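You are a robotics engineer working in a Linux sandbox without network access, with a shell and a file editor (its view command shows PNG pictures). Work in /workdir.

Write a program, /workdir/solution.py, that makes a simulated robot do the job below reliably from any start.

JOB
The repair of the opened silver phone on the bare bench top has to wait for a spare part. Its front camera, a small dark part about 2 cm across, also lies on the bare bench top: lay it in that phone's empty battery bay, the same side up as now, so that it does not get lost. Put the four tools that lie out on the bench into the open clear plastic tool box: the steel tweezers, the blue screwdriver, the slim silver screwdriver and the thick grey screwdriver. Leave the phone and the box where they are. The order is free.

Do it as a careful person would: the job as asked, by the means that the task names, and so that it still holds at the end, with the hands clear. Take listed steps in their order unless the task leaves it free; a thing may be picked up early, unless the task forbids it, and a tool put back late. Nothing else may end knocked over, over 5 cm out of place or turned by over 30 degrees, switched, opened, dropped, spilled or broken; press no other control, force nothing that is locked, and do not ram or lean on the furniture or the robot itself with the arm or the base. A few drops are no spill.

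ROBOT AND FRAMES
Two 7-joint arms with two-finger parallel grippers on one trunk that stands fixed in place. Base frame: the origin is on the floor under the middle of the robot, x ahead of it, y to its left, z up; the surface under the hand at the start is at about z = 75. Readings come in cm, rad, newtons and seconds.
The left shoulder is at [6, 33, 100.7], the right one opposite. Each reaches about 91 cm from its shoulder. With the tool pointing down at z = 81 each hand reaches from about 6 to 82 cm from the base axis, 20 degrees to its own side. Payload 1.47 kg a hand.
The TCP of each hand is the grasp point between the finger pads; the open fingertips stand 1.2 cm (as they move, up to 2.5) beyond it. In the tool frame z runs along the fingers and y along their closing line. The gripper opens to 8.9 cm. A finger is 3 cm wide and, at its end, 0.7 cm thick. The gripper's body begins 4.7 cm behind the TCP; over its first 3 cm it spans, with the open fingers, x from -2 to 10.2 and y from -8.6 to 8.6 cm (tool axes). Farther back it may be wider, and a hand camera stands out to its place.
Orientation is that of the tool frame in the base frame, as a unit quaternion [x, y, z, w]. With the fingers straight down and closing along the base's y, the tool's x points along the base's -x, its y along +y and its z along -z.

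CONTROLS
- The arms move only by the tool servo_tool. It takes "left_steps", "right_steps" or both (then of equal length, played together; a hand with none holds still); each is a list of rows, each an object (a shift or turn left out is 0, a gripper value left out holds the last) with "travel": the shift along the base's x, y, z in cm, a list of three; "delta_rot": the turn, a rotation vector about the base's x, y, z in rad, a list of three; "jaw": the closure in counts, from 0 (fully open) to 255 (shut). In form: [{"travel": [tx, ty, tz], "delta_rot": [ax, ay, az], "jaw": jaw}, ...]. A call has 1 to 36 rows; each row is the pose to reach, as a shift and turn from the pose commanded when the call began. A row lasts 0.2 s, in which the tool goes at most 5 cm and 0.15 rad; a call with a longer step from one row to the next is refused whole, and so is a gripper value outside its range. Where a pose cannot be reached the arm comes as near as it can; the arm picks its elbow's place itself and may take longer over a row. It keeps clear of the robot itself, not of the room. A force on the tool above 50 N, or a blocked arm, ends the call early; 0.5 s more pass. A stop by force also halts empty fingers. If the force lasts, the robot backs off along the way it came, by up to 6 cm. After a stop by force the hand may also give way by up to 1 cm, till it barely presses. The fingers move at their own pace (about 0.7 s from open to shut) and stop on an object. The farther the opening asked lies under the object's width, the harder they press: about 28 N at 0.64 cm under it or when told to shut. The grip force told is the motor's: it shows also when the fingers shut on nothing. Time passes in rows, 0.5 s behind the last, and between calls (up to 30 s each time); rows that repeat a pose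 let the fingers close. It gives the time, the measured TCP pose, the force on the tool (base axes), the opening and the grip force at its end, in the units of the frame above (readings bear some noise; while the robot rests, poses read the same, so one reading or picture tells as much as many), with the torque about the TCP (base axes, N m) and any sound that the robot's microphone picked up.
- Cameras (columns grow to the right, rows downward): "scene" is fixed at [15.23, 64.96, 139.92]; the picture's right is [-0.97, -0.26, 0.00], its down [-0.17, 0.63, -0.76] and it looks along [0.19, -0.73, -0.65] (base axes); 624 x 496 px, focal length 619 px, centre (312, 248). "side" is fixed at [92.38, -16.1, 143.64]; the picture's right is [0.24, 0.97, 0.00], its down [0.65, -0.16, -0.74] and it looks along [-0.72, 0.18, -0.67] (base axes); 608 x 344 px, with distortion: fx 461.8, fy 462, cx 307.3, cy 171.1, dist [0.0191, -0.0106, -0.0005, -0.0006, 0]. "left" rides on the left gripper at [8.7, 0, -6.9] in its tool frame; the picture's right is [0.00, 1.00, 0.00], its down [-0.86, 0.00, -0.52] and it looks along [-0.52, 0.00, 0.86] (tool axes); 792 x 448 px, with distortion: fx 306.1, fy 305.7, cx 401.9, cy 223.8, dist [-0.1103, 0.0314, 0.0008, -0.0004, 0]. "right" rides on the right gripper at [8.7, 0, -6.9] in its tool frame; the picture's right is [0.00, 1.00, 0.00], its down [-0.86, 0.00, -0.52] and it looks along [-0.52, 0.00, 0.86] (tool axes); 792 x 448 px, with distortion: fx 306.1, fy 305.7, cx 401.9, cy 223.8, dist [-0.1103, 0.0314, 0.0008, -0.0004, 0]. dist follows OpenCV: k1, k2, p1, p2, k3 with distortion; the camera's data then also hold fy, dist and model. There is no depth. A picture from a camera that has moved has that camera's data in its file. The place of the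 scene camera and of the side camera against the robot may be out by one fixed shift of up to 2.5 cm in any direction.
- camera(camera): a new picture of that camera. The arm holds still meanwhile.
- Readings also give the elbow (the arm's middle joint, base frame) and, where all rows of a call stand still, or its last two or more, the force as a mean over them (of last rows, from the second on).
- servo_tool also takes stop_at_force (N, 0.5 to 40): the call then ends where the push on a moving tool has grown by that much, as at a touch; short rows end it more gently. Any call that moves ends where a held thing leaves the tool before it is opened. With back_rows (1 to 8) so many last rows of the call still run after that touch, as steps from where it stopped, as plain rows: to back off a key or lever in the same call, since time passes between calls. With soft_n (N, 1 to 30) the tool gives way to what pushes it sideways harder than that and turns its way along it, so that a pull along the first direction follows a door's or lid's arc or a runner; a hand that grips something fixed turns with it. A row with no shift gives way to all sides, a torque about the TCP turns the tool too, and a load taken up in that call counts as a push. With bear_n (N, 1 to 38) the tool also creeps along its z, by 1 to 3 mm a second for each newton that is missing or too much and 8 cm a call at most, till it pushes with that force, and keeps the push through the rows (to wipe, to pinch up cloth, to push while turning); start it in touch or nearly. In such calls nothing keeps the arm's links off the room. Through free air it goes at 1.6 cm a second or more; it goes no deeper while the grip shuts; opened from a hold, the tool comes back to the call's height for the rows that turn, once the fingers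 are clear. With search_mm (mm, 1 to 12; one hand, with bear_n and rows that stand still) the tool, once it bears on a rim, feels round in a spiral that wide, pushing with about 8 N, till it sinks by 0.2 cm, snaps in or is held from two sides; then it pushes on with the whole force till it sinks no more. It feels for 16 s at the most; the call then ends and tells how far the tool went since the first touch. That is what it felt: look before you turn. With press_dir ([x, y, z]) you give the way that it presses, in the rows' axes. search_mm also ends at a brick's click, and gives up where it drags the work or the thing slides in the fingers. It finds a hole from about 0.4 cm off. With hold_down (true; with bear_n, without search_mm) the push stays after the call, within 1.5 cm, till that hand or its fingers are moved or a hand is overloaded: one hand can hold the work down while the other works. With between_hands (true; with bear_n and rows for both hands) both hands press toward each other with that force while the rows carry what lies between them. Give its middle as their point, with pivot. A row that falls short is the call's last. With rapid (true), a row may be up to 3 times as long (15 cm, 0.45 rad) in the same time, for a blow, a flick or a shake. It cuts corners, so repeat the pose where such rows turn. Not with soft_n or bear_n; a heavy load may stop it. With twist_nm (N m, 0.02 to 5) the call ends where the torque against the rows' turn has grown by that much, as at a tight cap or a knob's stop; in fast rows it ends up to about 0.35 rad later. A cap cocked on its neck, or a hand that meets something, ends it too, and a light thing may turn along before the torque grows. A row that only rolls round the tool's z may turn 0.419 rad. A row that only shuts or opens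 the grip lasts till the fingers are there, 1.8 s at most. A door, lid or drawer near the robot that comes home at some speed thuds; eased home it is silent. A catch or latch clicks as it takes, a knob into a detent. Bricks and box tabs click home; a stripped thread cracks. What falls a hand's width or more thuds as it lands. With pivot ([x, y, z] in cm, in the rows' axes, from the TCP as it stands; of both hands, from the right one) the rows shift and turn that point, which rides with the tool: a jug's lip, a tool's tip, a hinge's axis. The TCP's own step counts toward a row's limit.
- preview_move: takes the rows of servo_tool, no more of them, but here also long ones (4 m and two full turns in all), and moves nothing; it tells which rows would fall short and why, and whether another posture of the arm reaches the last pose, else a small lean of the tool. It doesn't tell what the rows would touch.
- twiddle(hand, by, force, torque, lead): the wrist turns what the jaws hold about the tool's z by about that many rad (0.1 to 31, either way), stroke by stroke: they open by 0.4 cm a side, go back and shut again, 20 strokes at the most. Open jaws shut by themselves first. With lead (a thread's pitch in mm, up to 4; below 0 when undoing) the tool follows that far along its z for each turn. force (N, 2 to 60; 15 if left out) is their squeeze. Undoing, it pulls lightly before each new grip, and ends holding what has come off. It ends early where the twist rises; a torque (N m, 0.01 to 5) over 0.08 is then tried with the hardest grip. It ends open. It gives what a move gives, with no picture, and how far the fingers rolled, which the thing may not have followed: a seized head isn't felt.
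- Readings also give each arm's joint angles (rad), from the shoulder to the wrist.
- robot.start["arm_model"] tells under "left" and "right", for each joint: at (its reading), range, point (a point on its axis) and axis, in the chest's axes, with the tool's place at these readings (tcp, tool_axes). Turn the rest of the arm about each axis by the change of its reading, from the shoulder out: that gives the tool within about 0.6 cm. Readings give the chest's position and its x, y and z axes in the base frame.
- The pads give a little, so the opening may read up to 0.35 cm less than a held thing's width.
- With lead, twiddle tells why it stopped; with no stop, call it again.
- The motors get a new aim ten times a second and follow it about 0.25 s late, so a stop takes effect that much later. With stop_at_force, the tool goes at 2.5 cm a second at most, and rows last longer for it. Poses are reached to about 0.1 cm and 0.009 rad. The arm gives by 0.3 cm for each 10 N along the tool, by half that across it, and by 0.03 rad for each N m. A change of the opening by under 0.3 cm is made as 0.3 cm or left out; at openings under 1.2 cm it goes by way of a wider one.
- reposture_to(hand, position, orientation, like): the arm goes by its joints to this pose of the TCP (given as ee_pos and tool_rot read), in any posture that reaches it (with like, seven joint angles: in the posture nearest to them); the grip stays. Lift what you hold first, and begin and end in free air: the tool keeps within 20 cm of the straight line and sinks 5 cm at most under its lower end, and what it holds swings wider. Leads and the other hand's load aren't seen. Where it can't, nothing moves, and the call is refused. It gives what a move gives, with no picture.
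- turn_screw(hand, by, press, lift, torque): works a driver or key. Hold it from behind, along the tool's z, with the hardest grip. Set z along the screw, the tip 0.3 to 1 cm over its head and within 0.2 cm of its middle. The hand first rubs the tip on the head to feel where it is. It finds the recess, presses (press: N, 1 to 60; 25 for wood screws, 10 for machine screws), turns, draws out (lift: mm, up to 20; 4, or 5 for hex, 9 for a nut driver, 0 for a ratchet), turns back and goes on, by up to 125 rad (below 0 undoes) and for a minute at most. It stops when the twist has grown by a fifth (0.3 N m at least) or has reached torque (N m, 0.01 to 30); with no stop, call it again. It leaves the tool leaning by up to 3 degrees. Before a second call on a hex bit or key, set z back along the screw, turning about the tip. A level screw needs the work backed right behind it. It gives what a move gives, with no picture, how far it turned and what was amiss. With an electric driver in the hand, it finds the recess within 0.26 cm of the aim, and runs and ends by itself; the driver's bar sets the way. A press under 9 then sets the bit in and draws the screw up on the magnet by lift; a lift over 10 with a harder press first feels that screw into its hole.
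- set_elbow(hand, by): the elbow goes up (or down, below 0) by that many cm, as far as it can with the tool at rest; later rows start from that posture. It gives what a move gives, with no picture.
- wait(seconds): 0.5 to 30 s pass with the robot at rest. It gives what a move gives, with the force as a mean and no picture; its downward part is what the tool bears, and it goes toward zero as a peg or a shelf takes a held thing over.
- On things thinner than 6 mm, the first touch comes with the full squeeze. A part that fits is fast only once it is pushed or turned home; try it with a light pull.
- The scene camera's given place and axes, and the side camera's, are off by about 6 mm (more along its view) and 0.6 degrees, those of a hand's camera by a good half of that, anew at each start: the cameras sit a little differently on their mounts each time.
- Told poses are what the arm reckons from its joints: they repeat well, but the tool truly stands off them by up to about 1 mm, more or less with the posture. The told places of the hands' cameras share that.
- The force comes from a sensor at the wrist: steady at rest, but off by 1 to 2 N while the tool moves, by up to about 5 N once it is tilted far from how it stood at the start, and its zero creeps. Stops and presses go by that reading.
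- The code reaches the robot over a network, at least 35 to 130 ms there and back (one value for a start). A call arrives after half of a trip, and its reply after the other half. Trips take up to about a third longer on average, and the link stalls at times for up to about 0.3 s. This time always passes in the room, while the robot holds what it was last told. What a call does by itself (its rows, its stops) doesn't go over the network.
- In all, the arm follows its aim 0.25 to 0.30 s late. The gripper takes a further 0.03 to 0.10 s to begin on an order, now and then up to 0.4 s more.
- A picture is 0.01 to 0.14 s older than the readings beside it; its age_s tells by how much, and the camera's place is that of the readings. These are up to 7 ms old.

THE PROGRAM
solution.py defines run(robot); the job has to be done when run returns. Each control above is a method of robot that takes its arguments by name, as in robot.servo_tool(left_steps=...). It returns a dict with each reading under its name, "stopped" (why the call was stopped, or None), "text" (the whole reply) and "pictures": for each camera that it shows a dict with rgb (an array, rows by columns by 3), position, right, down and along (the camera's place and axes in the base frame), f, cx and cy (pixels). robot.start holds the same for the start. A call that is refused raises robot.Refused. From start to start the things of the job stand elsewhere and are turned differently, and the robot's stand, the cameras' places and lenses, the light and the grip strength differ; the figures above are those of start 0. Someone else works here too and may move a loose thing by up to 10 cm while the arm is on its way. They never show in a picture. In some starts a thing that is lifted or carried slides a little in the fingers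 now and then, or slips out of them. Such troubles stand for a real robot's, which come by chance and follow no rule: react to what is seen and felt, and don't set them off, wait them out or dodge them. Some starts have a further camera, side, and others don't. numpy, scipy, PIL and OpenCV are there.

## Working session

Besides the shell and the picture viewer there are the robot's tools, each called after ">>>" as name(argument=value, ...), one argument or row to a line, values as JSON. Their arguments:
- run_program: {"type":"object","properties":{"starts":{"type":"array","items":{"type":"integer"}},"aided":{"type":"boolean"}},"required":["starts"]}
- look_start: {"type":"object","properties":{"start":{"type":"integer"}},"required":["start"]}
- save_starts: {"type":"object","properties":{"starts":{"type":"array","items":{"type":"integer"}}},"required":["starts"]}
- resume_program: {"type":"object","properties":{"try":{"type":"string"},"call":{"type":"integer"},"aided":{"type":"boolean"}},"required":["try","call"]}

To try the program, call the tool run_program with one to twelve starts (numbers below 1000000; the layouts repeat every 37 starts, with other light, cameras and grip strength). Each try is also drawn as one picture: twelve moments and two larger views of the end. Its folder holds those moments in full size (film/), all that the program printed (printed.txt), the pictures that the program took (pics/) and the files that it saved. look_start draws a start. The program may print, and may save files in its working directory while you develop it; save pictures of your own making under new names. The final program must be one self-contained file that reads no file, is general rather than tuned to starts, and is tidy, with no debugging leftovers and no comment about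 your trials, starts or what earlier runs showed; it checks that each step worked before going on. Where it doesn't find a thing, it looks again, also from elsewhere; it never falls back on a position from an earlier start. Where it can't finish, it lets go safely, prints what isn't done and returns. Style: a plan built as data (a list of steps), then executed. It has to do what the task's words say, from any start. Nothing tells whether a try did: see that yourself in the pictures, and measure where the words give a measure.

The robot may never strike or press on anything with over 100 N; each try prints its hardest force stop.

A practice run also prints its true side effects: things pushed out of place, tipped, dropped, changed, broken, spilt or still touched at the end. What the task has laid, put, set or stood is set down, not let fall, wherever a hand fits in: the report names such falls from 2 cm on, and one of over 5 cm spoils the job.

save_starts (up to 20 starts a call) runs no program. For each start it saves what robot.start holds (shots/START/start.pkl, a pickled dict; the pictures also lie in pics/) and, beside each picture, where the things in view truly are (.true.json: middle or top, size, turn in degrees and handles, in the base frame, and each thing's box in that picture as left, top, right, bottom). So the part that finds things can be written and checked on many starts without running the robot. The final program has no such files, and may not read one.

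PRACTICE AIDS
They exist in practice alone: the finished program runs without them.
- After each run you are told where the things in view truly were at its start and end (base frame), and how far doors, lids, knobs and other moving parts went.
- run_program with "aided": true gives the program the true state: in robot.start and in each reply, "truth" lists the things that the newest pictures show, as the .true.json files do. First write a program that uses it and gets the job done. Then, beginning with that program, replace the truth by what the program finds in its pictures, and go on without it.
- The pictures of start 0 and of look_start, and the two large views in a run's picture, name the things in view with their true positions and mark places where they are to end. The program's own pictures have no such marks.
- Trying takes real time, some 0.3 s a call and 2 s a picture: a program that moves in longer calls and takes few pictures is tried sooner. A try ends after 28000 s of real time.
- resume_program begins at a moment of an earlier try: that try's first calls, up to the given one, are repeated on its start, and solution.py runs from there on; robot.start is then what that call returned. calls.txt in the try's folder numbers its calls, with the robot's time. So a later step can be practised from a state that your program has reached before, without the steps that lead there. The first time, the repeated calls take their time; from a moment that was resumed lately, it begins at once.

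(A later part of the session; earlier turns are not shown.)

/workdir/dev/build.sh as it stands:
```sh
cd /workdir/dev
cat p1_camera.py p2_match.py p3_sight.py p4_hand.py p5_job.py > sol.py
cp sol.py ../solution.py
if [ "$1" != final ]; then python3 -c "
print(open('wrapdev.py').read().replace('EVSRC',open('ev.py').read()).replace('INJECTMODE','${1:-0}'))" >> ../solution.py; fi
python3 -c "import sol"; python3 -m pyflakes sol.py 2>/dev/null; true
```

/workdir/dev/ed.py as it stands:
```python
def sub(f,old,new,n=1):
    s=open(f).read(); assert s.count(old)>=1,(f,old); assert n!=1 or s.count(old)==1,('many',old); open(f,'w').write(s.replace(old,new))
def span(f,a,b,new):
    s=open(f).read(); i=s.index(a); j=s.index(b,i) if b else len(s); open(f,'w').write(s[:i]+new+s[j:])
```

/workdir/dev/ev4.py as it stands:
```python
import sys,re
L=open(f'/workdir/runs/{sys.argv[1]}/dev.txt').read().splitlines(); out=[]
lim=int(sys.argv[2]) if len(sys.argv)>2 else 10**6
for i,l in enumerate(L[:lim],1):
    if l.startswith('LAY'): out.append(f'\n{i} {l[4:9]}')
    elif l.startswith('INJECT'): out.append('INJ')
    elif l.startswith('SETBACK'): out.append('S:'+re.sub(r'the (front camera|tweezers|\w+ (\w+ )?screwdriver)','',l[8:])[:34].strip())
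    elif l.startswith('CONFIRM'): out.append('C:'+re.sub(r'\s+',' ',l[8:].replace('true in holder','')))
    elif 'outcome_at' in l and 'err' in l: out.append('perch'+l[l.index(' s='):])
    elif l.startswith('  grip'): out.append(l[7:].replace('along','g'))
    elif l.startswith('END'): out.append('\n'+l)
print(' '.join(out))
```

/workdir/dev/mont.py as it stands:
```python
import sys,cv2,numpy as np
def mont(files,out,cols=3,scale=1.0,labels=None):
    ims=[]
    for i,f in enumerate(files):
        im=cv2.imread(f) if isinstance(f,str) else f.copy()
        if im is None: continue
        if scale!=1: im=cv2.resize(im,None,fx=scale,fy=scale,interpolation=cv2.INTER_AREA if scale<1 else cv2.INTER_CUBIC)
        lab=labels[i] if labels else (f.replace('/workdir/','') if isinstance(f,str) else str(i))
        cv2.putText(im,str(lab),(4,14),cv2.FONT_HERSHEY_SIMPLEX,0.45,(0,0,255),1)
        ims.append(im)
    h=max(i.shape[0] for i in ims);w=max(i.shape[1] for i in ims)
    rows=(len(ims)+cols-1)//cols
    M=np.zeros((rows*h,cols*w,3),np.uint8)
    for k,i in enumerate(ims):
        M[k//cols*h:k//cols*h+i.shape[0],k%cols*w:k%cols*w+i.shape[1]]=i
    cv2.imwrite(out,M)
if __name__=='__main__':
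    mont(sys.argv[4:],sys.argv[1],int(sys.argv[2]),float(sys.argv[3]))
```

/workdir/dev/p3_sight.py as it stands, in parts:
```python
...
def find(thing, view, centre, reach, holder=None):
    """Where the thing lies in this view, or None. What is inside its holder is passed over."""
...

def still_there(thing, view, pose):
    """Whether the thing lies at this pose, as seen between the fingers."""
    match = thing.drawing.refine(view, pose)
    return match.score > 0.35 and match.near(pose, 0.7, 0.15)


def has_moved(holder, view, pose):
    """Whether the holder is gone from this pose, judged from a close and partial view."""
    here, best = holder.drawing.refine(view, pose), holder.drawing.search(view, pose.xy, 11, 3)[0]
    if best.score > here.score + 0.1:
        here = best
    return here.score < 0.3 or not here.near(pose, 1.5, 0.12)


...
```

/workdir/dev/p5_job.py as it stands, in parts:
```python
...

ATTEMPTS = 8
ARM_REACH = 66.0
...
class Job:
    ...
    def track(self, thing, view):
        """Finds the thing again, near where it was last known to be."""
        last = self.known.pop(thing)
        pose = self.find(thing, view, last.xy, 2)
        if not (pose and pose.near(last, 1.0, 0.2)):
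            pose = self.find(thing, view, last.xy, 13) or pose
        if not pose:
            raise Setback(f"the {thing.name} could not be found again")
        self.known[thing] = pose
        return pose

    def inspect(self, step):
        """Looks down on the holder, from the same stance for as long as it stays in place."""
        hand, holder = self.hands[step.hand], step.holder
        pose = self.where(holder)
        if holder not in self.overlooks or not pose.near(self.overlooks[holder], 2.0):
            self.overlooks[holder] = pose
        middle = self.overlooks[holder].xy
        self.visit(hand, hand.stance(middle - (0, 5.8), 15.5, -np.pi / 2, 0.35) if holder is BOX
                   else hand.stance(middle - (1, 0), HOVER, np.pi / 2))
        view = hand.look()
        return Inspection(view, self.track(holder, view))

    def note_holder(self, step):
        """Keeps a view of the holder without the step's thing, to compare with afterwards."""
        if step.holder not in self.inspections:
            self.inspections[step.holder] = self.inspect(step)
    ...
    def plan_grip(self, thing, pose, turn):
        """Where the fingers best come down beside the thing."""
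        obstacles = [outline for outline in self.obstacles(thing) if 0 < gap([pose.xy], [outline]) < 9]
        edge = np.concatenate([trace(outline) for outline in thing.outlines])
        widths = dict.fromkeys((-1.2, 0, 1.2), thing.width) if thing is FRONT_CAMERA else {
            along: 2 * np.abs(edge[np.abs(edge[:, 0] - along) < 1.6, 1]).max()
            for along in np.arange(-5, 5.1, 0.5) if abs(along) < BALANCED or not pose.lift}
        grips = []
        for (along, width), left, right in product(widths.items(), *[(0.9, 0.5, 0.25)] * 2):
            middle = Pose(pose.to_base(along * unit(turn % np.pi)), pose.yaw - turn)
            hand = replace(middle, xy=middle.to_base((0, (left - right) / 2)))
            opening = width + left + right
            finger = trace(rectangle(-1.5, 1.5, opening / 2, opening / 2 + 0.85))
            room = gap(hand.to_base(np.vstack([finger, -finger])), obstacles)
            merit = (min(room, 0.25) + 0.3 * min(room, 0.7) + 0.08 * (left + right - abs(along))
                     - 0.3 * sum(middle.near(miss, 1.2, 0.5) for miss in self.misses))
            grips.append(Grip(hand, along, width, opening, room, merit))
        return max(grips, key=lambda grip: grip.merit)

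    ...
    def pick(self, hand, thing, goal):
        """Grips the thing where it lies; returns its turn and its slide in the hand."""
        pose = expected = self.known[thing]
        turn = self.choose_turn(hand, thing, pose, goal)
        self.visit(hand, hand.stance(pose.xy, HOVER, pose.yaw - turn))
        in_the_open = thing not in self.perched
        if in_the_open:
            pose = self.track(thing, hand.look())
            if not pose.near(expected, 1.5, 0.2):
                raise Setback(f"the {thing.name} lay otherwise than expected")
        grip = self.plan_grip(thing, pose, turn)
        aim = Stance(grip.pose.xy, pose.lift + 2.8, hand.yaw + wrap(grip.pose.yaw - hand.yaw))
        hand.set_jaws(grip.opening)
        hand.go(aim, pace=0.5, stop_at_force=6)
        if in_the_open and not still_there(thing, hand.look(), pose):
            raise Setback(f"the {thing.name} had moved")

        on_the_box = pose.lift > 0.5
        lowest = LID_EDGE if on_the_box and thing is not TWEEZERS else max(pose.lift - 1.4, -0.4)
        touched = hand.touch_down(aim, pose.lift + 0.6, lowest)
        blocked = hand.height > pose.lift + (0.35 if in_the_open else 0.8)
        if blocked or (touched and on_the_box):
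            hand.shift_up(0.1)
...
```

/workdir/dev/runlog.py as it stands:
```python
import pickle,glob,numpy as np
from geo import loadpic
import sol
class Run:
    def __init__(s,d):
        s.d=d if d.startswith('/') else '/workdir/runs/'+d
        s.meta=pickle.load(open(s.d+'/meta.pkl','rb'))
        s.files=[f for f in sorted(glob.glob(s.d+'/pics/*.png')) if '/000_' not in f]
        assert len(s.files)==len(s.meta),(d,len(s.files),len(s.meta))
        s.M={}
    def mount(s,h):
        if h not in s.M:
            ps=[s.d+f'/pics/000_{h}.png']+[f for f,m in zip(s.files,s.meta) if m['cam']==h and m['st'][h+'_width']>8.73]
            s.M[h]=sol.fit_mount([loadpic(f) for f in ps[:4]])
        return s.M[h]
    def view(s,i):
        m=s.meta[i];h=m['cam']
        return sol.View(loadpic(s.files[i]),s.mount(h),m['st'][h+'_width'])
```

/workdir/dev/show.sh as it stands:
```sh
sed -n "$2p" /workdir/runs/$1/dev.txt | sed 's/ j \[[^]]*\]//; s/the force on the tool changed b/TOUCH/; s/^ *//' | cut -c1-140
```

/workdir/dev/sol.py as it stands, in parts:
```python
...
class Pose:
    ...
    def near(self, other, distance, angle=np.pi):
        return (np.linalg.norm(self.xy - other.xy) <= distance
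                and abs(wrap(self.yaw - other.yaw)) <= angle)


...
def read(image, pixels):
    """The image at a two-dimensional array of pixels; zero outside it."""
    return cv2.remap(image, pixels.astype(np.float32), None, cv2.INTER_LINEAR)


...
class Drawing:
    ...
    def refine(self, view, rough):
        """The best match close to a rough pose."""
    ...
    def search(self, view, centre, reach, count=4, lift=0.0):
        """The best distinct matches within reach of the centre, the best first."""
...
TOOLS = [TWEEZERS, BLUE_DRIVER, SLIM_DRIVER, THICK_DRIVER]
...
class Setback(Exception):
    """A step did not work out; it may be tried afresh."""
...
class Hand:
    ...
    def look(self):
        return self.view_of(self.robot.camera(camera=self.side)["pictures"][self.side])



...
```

View /tmp/m.png

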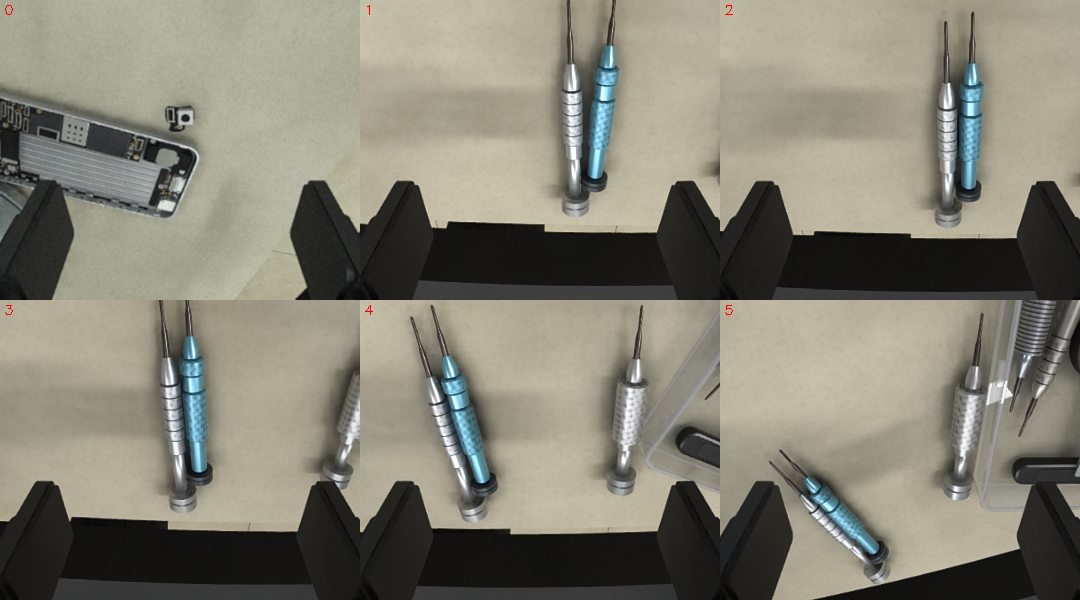

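```bash
cd /workdir/dev; python3 - <<'E'
from ed import *
sub('p5_job.py','''not still_there(thing, hand.look(), pose):''','''not match_in_place(thing, hand.look(), pose, 0.35):''')
span_old=open('p3_sight.py').read()
a=span_old.index('def still_there'); b=span_old.index('def has_moved')
open('p3_sight.py','w').write(span_old[:a]+'''def match_in_place(thing, view, pose, least_score):
    """The thing's pose if it still lies where it was seen, or None."""
    match = thing.drawing.refine(view, pose)
    return match if match.score > least_score and match.near(pose, 0.7, 0.15) else None


'''+span_old[b:])
sub('p5_job.py','''            pose = self.find(thing, view, last.xy, 13) or pose
''','''            pose = (self.find(thing, view, last.xy, 13) or pose
                    or match_in_place(thing, view, last, thing.least_score - 0.08))
''')
E
bash build.sh; cd ..; bash dev/show.sh 020_start57 204,260 | cut -c1-110
```

```text
LAY blue screwdriver
mv 236.5 r [35.31, -11.38, 83.42] yaw -178 w 8.89 g 0.1 F [-0.5, 0.2, 0.1] 
pic 30 pick:blue screwdriver
find blue screwdriver 2 (35.35,-11.43,2) l=0.0 s=0.76  err(-0.05,-0.01,-0.3)
grip along -3.5 w 1.64 op 3.04 room -0.07
mv 239.0 r [35.33, -11.34, 83.46] yaw -178 w 3.1 g 0.0 F [-0.5, 0.1, -0.1] 
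mv 241.7 r [31.87, -11.43, 80.35] yaw -178 w 3.1 g 0.1 F [-0.3, -0.1, 0.0] 
pic 31 pick:blue screwdriver
mv 243.8 r [31.89, -11.3, 79.21] yaw -178 w 3.1 g 0.0 F [-0.6, -0.1, 0.0]  TOUCH
mv 244.7 r [31.88, -11.34, 79.33] yaw -178 w 3.1 g 0.1 F [-0.4, 0.1, -0.1] 
mv 246.9 r [31.86, -11.36, 79.32] yaw -178 w 0.0 g 22.5 F [-0.3, -0.1, -0.2] 
H slide 3.54 side -0.18 dz -1.12 tilt 89
mv 248.8 r [31.87, -11.31, 79.02] yaw -178 w 0.0 g 22.6 F [-0.3, -0.3, 0.6]  TOUCH
H slide 3.52 side -0.23 dz -0.82 tilt 89
mv 251.9 r [31.85, -7.34, 78.3] yaw -178 w 0.0 g 22.9 F [0.0, 0.0, -0.1] 
T cross screwdriver [36.9, -10.6, 75.7] 33.0 88
H slide 3.45 side -3.26 dz -0.10 tilt 88
mv 252.8 r [31.85, -7.36, 78.4] yaw -178 w 0.0 g 22.8 F [-0.1, 0.0, -0.1] 
H slide 3.45 side -3.24 dz -0.20 tilt 88
mv 253.9 r [31.85, -7.36, 78.4] yaw -178 w 0.61 g 0.2 F [-0.2, -0.1, -0.2] 
mv 255.8 r [31.83, -7.36, 83.53] yaw -178 w 0.61 g 0.1 F [0.0, -0.2, -0.3] 
SETBACK the blue screwdriver first had to be drawn into the open
LAY blue screwdriver
mv 256.9 r [35.4, -7.45, 83.5] yaw -178 w 8.89 g 0.1 F [-0.5, 0.1, -0.3] 
pic 32 pick:blue screwdriver
find blue screwdriver 2 None  TRUE (35.30,-10.60,0) l=0.0 s=0.00
find blue screwdriver 13 (35.32,-10.59,2) l=0.0 s=0.72  err(0.02,0.01,1.6)
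SETBACK the blue screwdriver lay otherwise than expected
LAY blue screwdriver
mv 259.9 r [35.26, -10.53, 83.5] yaw -178 w 8.89 g 0.1 F [-0.5, 0.4, 0.2] 
pic 33 pick:blue screwdriver
find blue screwdriver 2 (35.33,-10.61,1) l=0.0 s=0.70  err(0.03,-0.01,1.2)
grip along 0.0 w 1.27 op 3.07 room 0.35
mv 262.5 r [35.29, -10.56, 83.51] yaw -178 w 3.1 g 0.1 F [-0.2, 0.0, -0.1] 
mv 264.6 r [35.36, -10.63, 80.33] yaw -179 w 3.1 g 0.0 F [-0.4, -0.3, 0.0] 
pic 34 pick:blue screwdriver
mv 266.9 r [35.24, -10.65, 78.64] yaw -179 w 3.1 g 0.0 F [-0.5, -0.2, -0.1]  TOUCH
mv 268.0 r [35.3, -10.63, 78.76] yaw -179 w 3.1 g 0.0 F [-0.7, -0.2, -0.2] 
mv 270.1 r [35.3, -10.63, 78.78] yaw -179 w 0.0 g 21.9 F [-0.4, 0.0, 0.4] 
T cross screwdriver [36.9, -10.4, 75.7] -81.0 89
H slide 0.11 side 0.02 dz -0.58 tilt 89
mv 271.4 r [35.31, -10.59, 78.78] yaw -179 w 0.0 g 22.2 F [-0.3, -0.1, 0.6]  TOUCH
H slide 0.10 side -0.02 dz -0.58 tilt 89
mv 272.7 r [35.38, -10.27, 78.81] yaw -179 w 0.0 g 21.4 F [-0.2, 0.3, 0.8]  the held thing left the tool; t
H slide 0.01 side -0.09 dz -0.61 tilt 89
mv 273.6 r [35.39, -10.28, 78.91] yaw -179 w 0.0 g 20.9 F [-0.4, 0.2, -0.1] 
H slide 0.00 side -0.08 dz -0.71 tilt 89
mv 274.8 r [35.39, -10.28, 78.91] yaw -179 w 0.61 g 0.0 F [-0.3, 0.1, -0.1] 
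mv 276.5 r [35.39, -10.25, 83.51] yaw -179 w 0.61 g 0.2 F [-0.2, 0.1, -0.2] 
SETBACK the blue screwdriver first had to be drawn into the open
LAY blue screwdriver
mv 277.6 r [36.34, -6.63, 83.47] yaw -179 w 8.89 g 0.1 F [-0.5, 0.0, -0.1] 
pic 35 pick:blue screwdriver
find blue screwdriver 2 None  TRUE (35.40,-10.36,6) l=0.0 s=0.00
find blue screwdriver 13 (35.41,-10.39,6) l=0.0 s=0.67  err(-0.00,-0.03,0.4)
SETBACK the blue screwdriver lay otherwise than expected
LAY blue screwdriver
```

```bash
cd /workdir/dev; python3 - <<'E'
from ed import *
sub('p5_job.py','''    def inspect(self, step):''','''    def track_neighbours(self, pose, view):
        """A thing that has come to lie close to a tool may have nudged that."""
        for tool in TOOLS:
            last = self.known.get(tool)
            if last and last is not pose and last.near(pose, 4):
                match = tool.drawing.search(view, last.xy, 2, 2)[0]
                if match.score > 0.45:
                    self.known[tool] = match

    def inspect(self, step):''')
sub('p5_job.py','''            pose = self.track(thing, hand.look())
            if not pose.near(expected, 1.5, 0.2):
                raise Setback(f"the {thing.name} lay otherwise than expected")
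''','''            view = hand.look()
            pose = self.track(thing, view)
            if not pose.near(expected, 1.5, 0.2):
                raise Setback(f"the {thing.name} lay otherwise than expected")
            self.track_neighbours(pose, view)
''')
sub('p5_job.py','np.arange(-5, 5.1, 0.5)','np.arange(-5, 6.6, 0.5)')
sub('p5_job.py','ATTEMPTS = 8','ATTEMPTS = 10')
E
bash build.sh 101
```

```text
(no output)
```

>>> run_program(
  starts=[40,57,58],
  aided=true,
)

```text
start 40: the program ran to its end; ended at 448 s after 217 calls; force stops 0; side effects: none; picture: runs/021_start40/film.png
truly, at the start (base frame, cm): front camera middle [39.2, 13.5, 75.2], turned 107.0 degrees; silver housing battery bay top [46.6, 23.9, 75.1], turned -90.0 degrees; curved tweezers middle [47.5, 9.9, 75.1], turned -155.0 degrees; clear tool box top [37.4, -29.3, 75.2], turned 108.0 degrees; five-point screwdriver middle [41.2, -10.0, 75.6], turned -90.0 degrees; cross screwdriver middle [41.8, -5.0, 75.7], turned -91.0 degrees; three-point screwdriver middle [41.8, -15.0, 75.8], turned -90.0 degrees; flat screwdriver swivel middle [42.8, -35.4, 75.9], turned to 0.0 degrees (shut 0.0, open 360.0); flat screwdriver middle [41.4, -30.2, 75.9], turned 15.0 degrees; fan rotor middle [59.7, 30.9, 115.6], turned to -0.2 degrees (shut 0.0, open 360.0); brass-capped screwdriver swivel middle [40.7, -35.5, 75.8], turned to -0.1 degrees (shut 0.0, open 360.0); brass-capped screwdriver middle [39.7, -29.5, 75.7], turned 10.0 degrees; tilting fan head middle [59.7, 33.9, 115.7], turned to -0.0 degrees (shut 0.0, open 30.0); tool box middle [37.5, -29.3, 76.2], turned 108.0 degrees; cotton wad middle [37.3, -35.1, 75.9]; ring magnet middle [36.8, -30.8, 75.7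], turned 108.0 degrees
truly, at the end (base frame, cm): front camera middle [45.4, 24.2, 75.3], turned 89.0 degrees; silver housing battery bay top [46.6, 23.9, 75.1], turned -90.0 degrees; curved tweezers middle [36.5, -29.5, 76.8], turned -73.0 degrees; clear tool box top [37.4, -29.2, 75.2], turned 109.0 degrees; five-point screwdriver middle [40.2, -28.3, 75.8], turned -169.0 degrees; cross screwdriver middle [34.5, -29.4, 76.8], turned 21.0 degrees; three-point screwdriver middle [37.9, -28.6, 77.0], turned -161.0 degrees; flat screwdriver swivel middle [42.9, -35.3, 75.9], turned to -0.3 degrees (shut 0.0, open 360.0); brass-capped screwdriver swivel middle [41.2, -35.2, 75.8], turned to -1.8 degrees (shut 0.0, open 360.0); flat screwdriver middle [41.8, -30.0, 75.9], turned 11.0 degrees; cotton wad middle [37.3, -35.0, 75.8]; brass-capped screwdriver middle [39.2, -29.5, 75.7], turned 19.0 degrees; ring magnet middle [36.8, -30.7, 75.7], turned 108.0 degrees; tweezer arm middle [36.0, -28.8, 76.3], turned to 3.2 degrees (shut 0.0, open 3.0); tool box middle [37.5, -29.2, 76.2], turned 109.0 degrees; three-point screwdriver swivel middle [36.1, -23.3, 76.9], turned to 7.5 degrees (shut 0.0, open 360.0)
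truly, parts that move: flat screwdriver swivel turns from 0 (shut) to 360 (open) degrees: 0 at the start, -0.3 to 0.2 on the way, -0.3 at the end; fan rotor turns from 0 (shut) to 360 (open) degrees: -0.2 at the start, -0.2 to -0.2 on the way, -0.2 at the end; brass-capped screwdriver swivel turns from 0 (shut) to 360 (open) degrees: -0.1 at the start, -10.1 to 0.2 on the way, -1.8 at the end; tilting fan head turns from 0 (shut) to 30 (open) degrees: -0 at the start, -0 to -0 on the way, -0 at the end; fan dial turns from 0 (shut) to 120 (open) degrees: 0 at the start, 0 to 0 on the way, 0 at the end; tool box lid turns from 0 (shut) to 188 (open) degrees: 188 at the start, 188 to 188 on the way, 188 at the end; cross screwdriver swivel turns from 0 (shut) to 360 (open) degrees: 0.1 at the start, -4.8 to 0.7 on the way, -0.2 at the end; tweezer arm turns from 0 (shut) to 3 (open) degrees: 3.2 at the start, 0 to 3.2 on the way, 3.2 at the end
6 lines []

start 57: the program ran to its end; ended at 456 s after 219 calls; force stops 0; side effects: none; picture: runs/021_start57/film.png
truly, at the start (base frame, cm): front camera middle [34.8, 15.7, 75.2], turned 7.0 degrees; silver housing battery bay top [41.6, 23.9, 75.1], turned -90.0 degrees; curved tweezers middle [43.8, 3.0, 75.1], turned 44.0 degrees; clear tool box top [39.9, -28.4, 75.2], turned 156.0 degrees; five-point screwdriver middle [36.2, -10.0, 75.6], turned -90.0 degrees; cross screwdriver middle [36.8, -5.0, 75.7], turned -91.0 degrees; three-point screwdriver middle [36.8, -15.0, 75.8], turned -90.0 degrees; fan rotor middle [54.7, 30.9, 115.6], turned to -0.2 degrees (shut 0.0, open 360.0); tilting fan head middle [54.7, 33.9, 115.7], turned to -0.0 degrees (shut 0.0, open 30.0); fan dial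 middle [51.6, 38.1, 95.1], turned to 0.0 degrees (shut 0.0, open 120.0); flat screwdriver middle [43.3, -26.1, 75.9], turned 62.0 degrees; brass-capped screwdriver middle [41.6, -26.9, 75.7], turned 57.0 degrees; tool box middle [39.9, -28.3, 76.2], turned 156.0 degrees; flat screwdriver swivel middle [48.0, -28.6, 75.9], turned to 0.0 degrees (shut 0.0, open 360.0); ring magnet middle [40.6, -29.9, 75.7], turned 155.0 degrees; three-point screwdriver swivel middle [31.2, -15.0, 75.9], turned to -0.0 degrees (shut 0.0, open 360.0)
truly, at the end (base frame, cm): front camera middle [40.2, 23.6, 75.3], turned -1.0 degrees; silver housing battery bay top [41.6, 23.9, 75.1], turned -90.0 degrees; curved tweezers middle [38.6, -29.5, 76.3], turned -28.0 degrees; clear tool box top [39.8, -28.5, 75.2], turned 156.0 degrees; five-point screwdriver middle [41.4, -26.1, 75.8], turned 68.0 degrees; cross screwdriver middle [38.1, -30.7, 76.8], turned -109.0 degrees; three-point screwdriver middle [39.3, -27.9, 77.0], turned -114.0 degrees; cotton wad middle [44.0, -32.5, 75.8]; tool box lid middle [35.6, -37.9, 76.1], turned to 188.0 degrees (shut 0.0, open 188.0); tweezer arm middle [37.9, -28.9, 76.7], turned to 3.2 degrees (shut 0.0, open 3.0); ring magnet middle [40.5, -29.9, 75.7], turned 155.0 degrees; brass-capped screwdriver swivel middle [46.7, -29.9, 75.8], turned to -0.0 degrees (shut 0.0, open 360.0); tool box middle [39.9, -28.4, 76.2], turned 156.0 degrees; brass-capped screwdriver middle [41.2, -27.4, 75.7], turned 65.0 degrees; flat screwdriver swivel middle [48.0, -28.6, 75.9], turned to -0.0 degrees (shut 0.0, open 360.0); cross screwdriver swivel middle [32.7, -28.8, 76.9], turned to -360.1 degrees (shut 0.0, open 360.0)
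truly, parts that move: fan rotor turns from 0 (shut) to 360 (open) degrees: -0.2 at the start, -0.2 to -0.2 on the way, -0.2 at the end; tilting fan head turns from 0 (shut) to 30 (open) degrees: -0 at the start, -0 to -0 on the way, -0 at the end; fan dial turns from 0 (shut) to 120 (open) degrees: 0 at the start, 0 to 0 on the way, 0 at the end; flat screwdriver swivel turns from 0 (shut) to 360 (open) degrees: 0 at the start, 0 to 0 on the way, -0 at the end; three-point screwdriver swivel turns from 0 (shut) to 360 (open) degrees: -0 at the start, -6.3 to 8.9 on the way, 6.4 at the end; brass-capped screwdriver swivel turns from 0 (shut) to 360 (open) degrees: -0.2 at the start, -0.6 to 0.6 on the way, -0 at the end; tool box lid turns from 0 (shut) to 188 (open) degrees: 188 at the start, 188 to 188 on the way, 188 at the end; tweezer arm turns from 0 (shut) to 3 (open) degrees: 3.2 at the start, -0 to 3.2 on the way, 3.2 at the end
7 lines []

start 58: the program ran to its end; ended at 615 s after 325 calls; force stops 0; side effects: curved tweezers was let fall 3 cm into its place; picture: runs/021_start58/film.png
truly, at the start (base frame, cm): front camera middle [37.7, 9.2, 75.2], turned -96.0 degrees; silver housing battery bay top [41.6, 18.9, 75.1], turned -90.0 degrees; curved tweezers middle [32.7, 4.7, 75.1], turned -6.0 degrees; clear tool box top [41.5, -39.6, 75.2], turned 8.0 degrees; five-point screwdriver middle [36.2, -15.0, 75.6], turned -90.0 degrees; cross screwdriver middle [36.8, -10.0, 75.7], turned -91.0 degrees; three-point screwdriver middle [36.8, -20.0, 75.8], turned -90.0 degrees; fan rotor middle [54.7, 25.9, 115.6], turned to -0.2 degrees (shut 0.0, open 360.0); tilting fan head middle [54.7, 28.9, 115.7], turned to -0.0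 degrees (shut 0.0, open 30.0); tool box lid middle [40.1, -29.4, 76.2], turned to 188.0 degrees (shut 0.0, open 188.0); fan dial middle [51.6, 33.1, 95.1], turned to 0.0 degrees (shut 0.0, open 120.0); ring magnet middle [40.2, -38.7, 75.7], turned 7.0 degrees; tool box middle [41.5, -39.7, 76.2], turned 8.0 degrees; rubber press block middle [48.4, -38.1, 75.6], turned 8.0 degrees; cotton wad middle [35.8, -38.5, 75.9]; brass-capped screwdriver middle [40.9, -41.8, 75.7], turned -91.0 degrees
truly, at the end (base frame, cm): front camera middle [39.6, 18.7, 75.3], turned -91.0 degrees; silver housing battery bay top [41.6, 18.9, 75.1], turned -90.0 degrees; curved tweezers middle [39.7, -25.2, 75.6], turned -169.0 degrees; clear tool box top [41.7, -39.5, 75.2], turned 8.0 degrees; five-point screwdriver middle [42.3, -42.5, 76.1], turned 92.0 degrees; cross screwdriver middle [42.7, -36.1, 76.0], turned -99.0 degrees; three-point screwdriver middle [42.9, -40.2, 77.0], turned 97.0 degrees; cross screwdriver swivel middle [48.3, -35.9, 76.9], turned to 16.2 degrees (shut 0.0, open 360.0); three-point screwdriver swivel middle [48.4, -39.4, 76.9], turned to 35.2 degrees (shut 0.0, open 360.0); ring magnet middle [40.3, -39.0, 75.7], turned 6.0 degrees; tool box middle [41.7, -39.6, 76.2], turned 8.0 degrees; tool box lid middle [40.3, -29.3, 76.1], turned to 188.0 degrees (shut 0.0, open 188.0); brass-capped screwdriver middle [41.0, -41.5, 75.7], turned -86.0 degrees; cotton wad middle [35.9, -38.4, 75.8]; rubber press block middle [48.6, -38.0, 75.6], turned 8.0 degrees; flat screwdriver middle [40.0, -43.7, 75.9], turned -90.0 degrees
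truly, parts that move: fan rotor turns from 0 (shut) to 360 (open) degrees: -0.2 at the start, -0.2 to -0.2 on the way, -0.2 at the end; tilting fan head turns from 0 (shut) to 30 (open) degrees: -0 at the start, -0 to -0 on the way, -0 at the end; tool box lid turns from 0 (shut) to 188 (open) degrees: 188 at the start, 188 to 188 on the way, 188 at the end; fan dial turns from 0 (shut) to 120 (open) degrees: 0 at the start, 0 to 0 on the way, 0 at the end; brass-capped screwdriver swivel turns from 0 (shut) to 360 (open) degrees: -0.1 at the start, -15.8 to 0.9 on the way, -0.2 at the end; flat screwdriver swivel turns from 0 (shut) to 360 (open) degrees: 0 at the start, -0.2 to 0.4 on the way, -0.2 at the end; tweezer arm turns from 0 (shut) to 3 (open) degrees: 3.2 at the start, 3.2 to 3.2 on the way, 3.2 at the end; cross screwdriver swivel turns from 0 (shut) to 360 (open) degrees: 0.1 at the start, -62.6 to 16.2 on the way, 16.2 at the end
21 lines ['Not done: tweezers into the tool box.']
```

```bash
cd /workdir; python3 dev/ev4.py 021_start57 | cut -c1-150 | grep -E "blue|slim"; python3 dev/ev4.py 021_start58 | cut -c1-150 | grep tweez; n=$(grep -n "did not close" runs/021_start58/dev.txt | head -1| cut -d: -f1); bash dev/show.sh 021_start58 $((n-16)),$((n)) | cut -c1-100; cd dev; python3 - <<'E'
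from runlog import *
from mont import mont
import cv2
R=Run('021_start58')
fs=[f for f,m in zip(R.files,R.meta) if m['tag']=='pick:tweezers'][5:7]
mont([cv2.imread(f)[60:400,180:620] for f in fs],'/tmp/m.png',2,1.0)
E
```

```text
188 blue  S:lay otherwise than expected 
194 blue  INJ S:right hand: injected slip C:False [ 12.7 -16.7] -156 z 75.7 tilt 89 
229 blue  g 0.0 w 1.27 op 2.42 room 0.49 C:True [2.2 2.5] -179 z 76.8 tilt 90 
268 slim  g 0.0 w 1.10 op 2.90 room 0.67 INJ S:right hand: injected slip C:False [ 11.4 -13.3] -165 z 75.6 tilt 87 
303 slim  g -0.5 w 1.10 op 2.25 room 0.73 C:True [ 0.8 -2.6] -179 z 76.7 tilt 87 
END blue  2.2 2.8 -175 z 76.8 t 90 
END slim  0.8 -3.0 172 z 75.8 t 87 
123 tweez INJ S:right hand: injected slip C:False [ 0.1 14.2] 177 z 76.1 tilt 89 
END tweez 0.0 14.2 -177 z 75.6 t 8 sed: invalid option -- '1'
Usage: sed [OPTION]... {script-only-if-no-other-script} [input-file]...

  -n, --quiet, --silent
                 suppress automatic printing of pattern space
      --debug
                 annotate program execution
  -e script, --expression=script
                 add the script to the commands to be executed
  -f script-file, --file=script-file
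                 add the contents of script-file to the commands to be executed
  --follow-symlinks
                 follow symlinks when processing in place
  -i[SUFFIX], --in-place[=SUFFIX]
                 edit files in place (makes backup if SUFFIX supplied)
  -l N, --line-length=N
                 specify the desired line-wrap length for the 'l' command
  --posix
                 disable all GNU extensions.
  -E, -r, --regexp-extended
                 use extended regular expressions in the script
                 (for portability use POSIX -E).
  -s, --separate
                 consider files as separate rather than as a single,
                 continuous long stream.
      --sandbox
                 operate in sandbox mode (disable e/r/w commands).
  -u, --unbuffered
                 load minimal amounts of data from the input files and flush
                 the output buffers more often
  -z, --null-data
                 separate lines by NUL characters
      --help     display this help and exit
      --version  output version information and exit

If no -e, --expression, -f, or --file option is given, then the first
non-option argument is taken as the sed script to interpret.  All
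remaining arguments are names of input files; if no input files are
specified, then the standard input is read.

GNU sed home page: <https://www.gnu.org/software/sed/>.
General help using GNU software: <https://www.gnu.org/gethelp/>.
Traceback (most recent call last):
  File "<stdin>", line 6, in <module>
  File "/workdir/dev/mont.py", line 11, in mont
    h=max(i.shape[0] for i in ims);w=max(i.shape[1] for i in ims)
ValueError: max() iterable argument is empty
```

View /tmp/m.png

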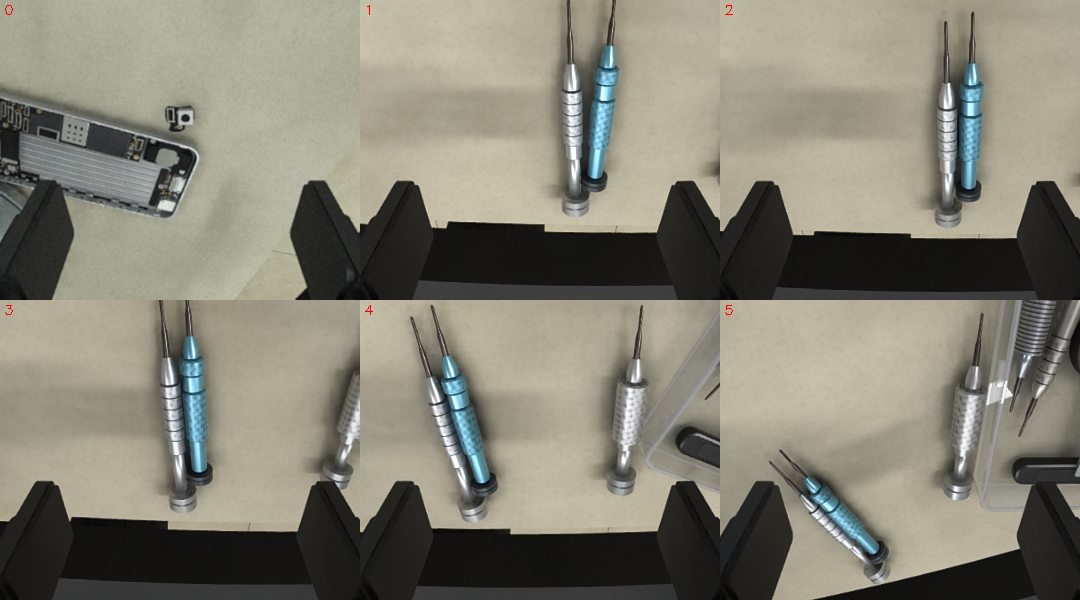

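```bash
cd /workdir; bash dev/build.sh; awk 'length>105{print FILENAME": "FNR": "length}' dev/sol.py; wc -l dev/sol.py
```

```text
dev/sol.py: 319: 106
1127 dev/sol.py
```

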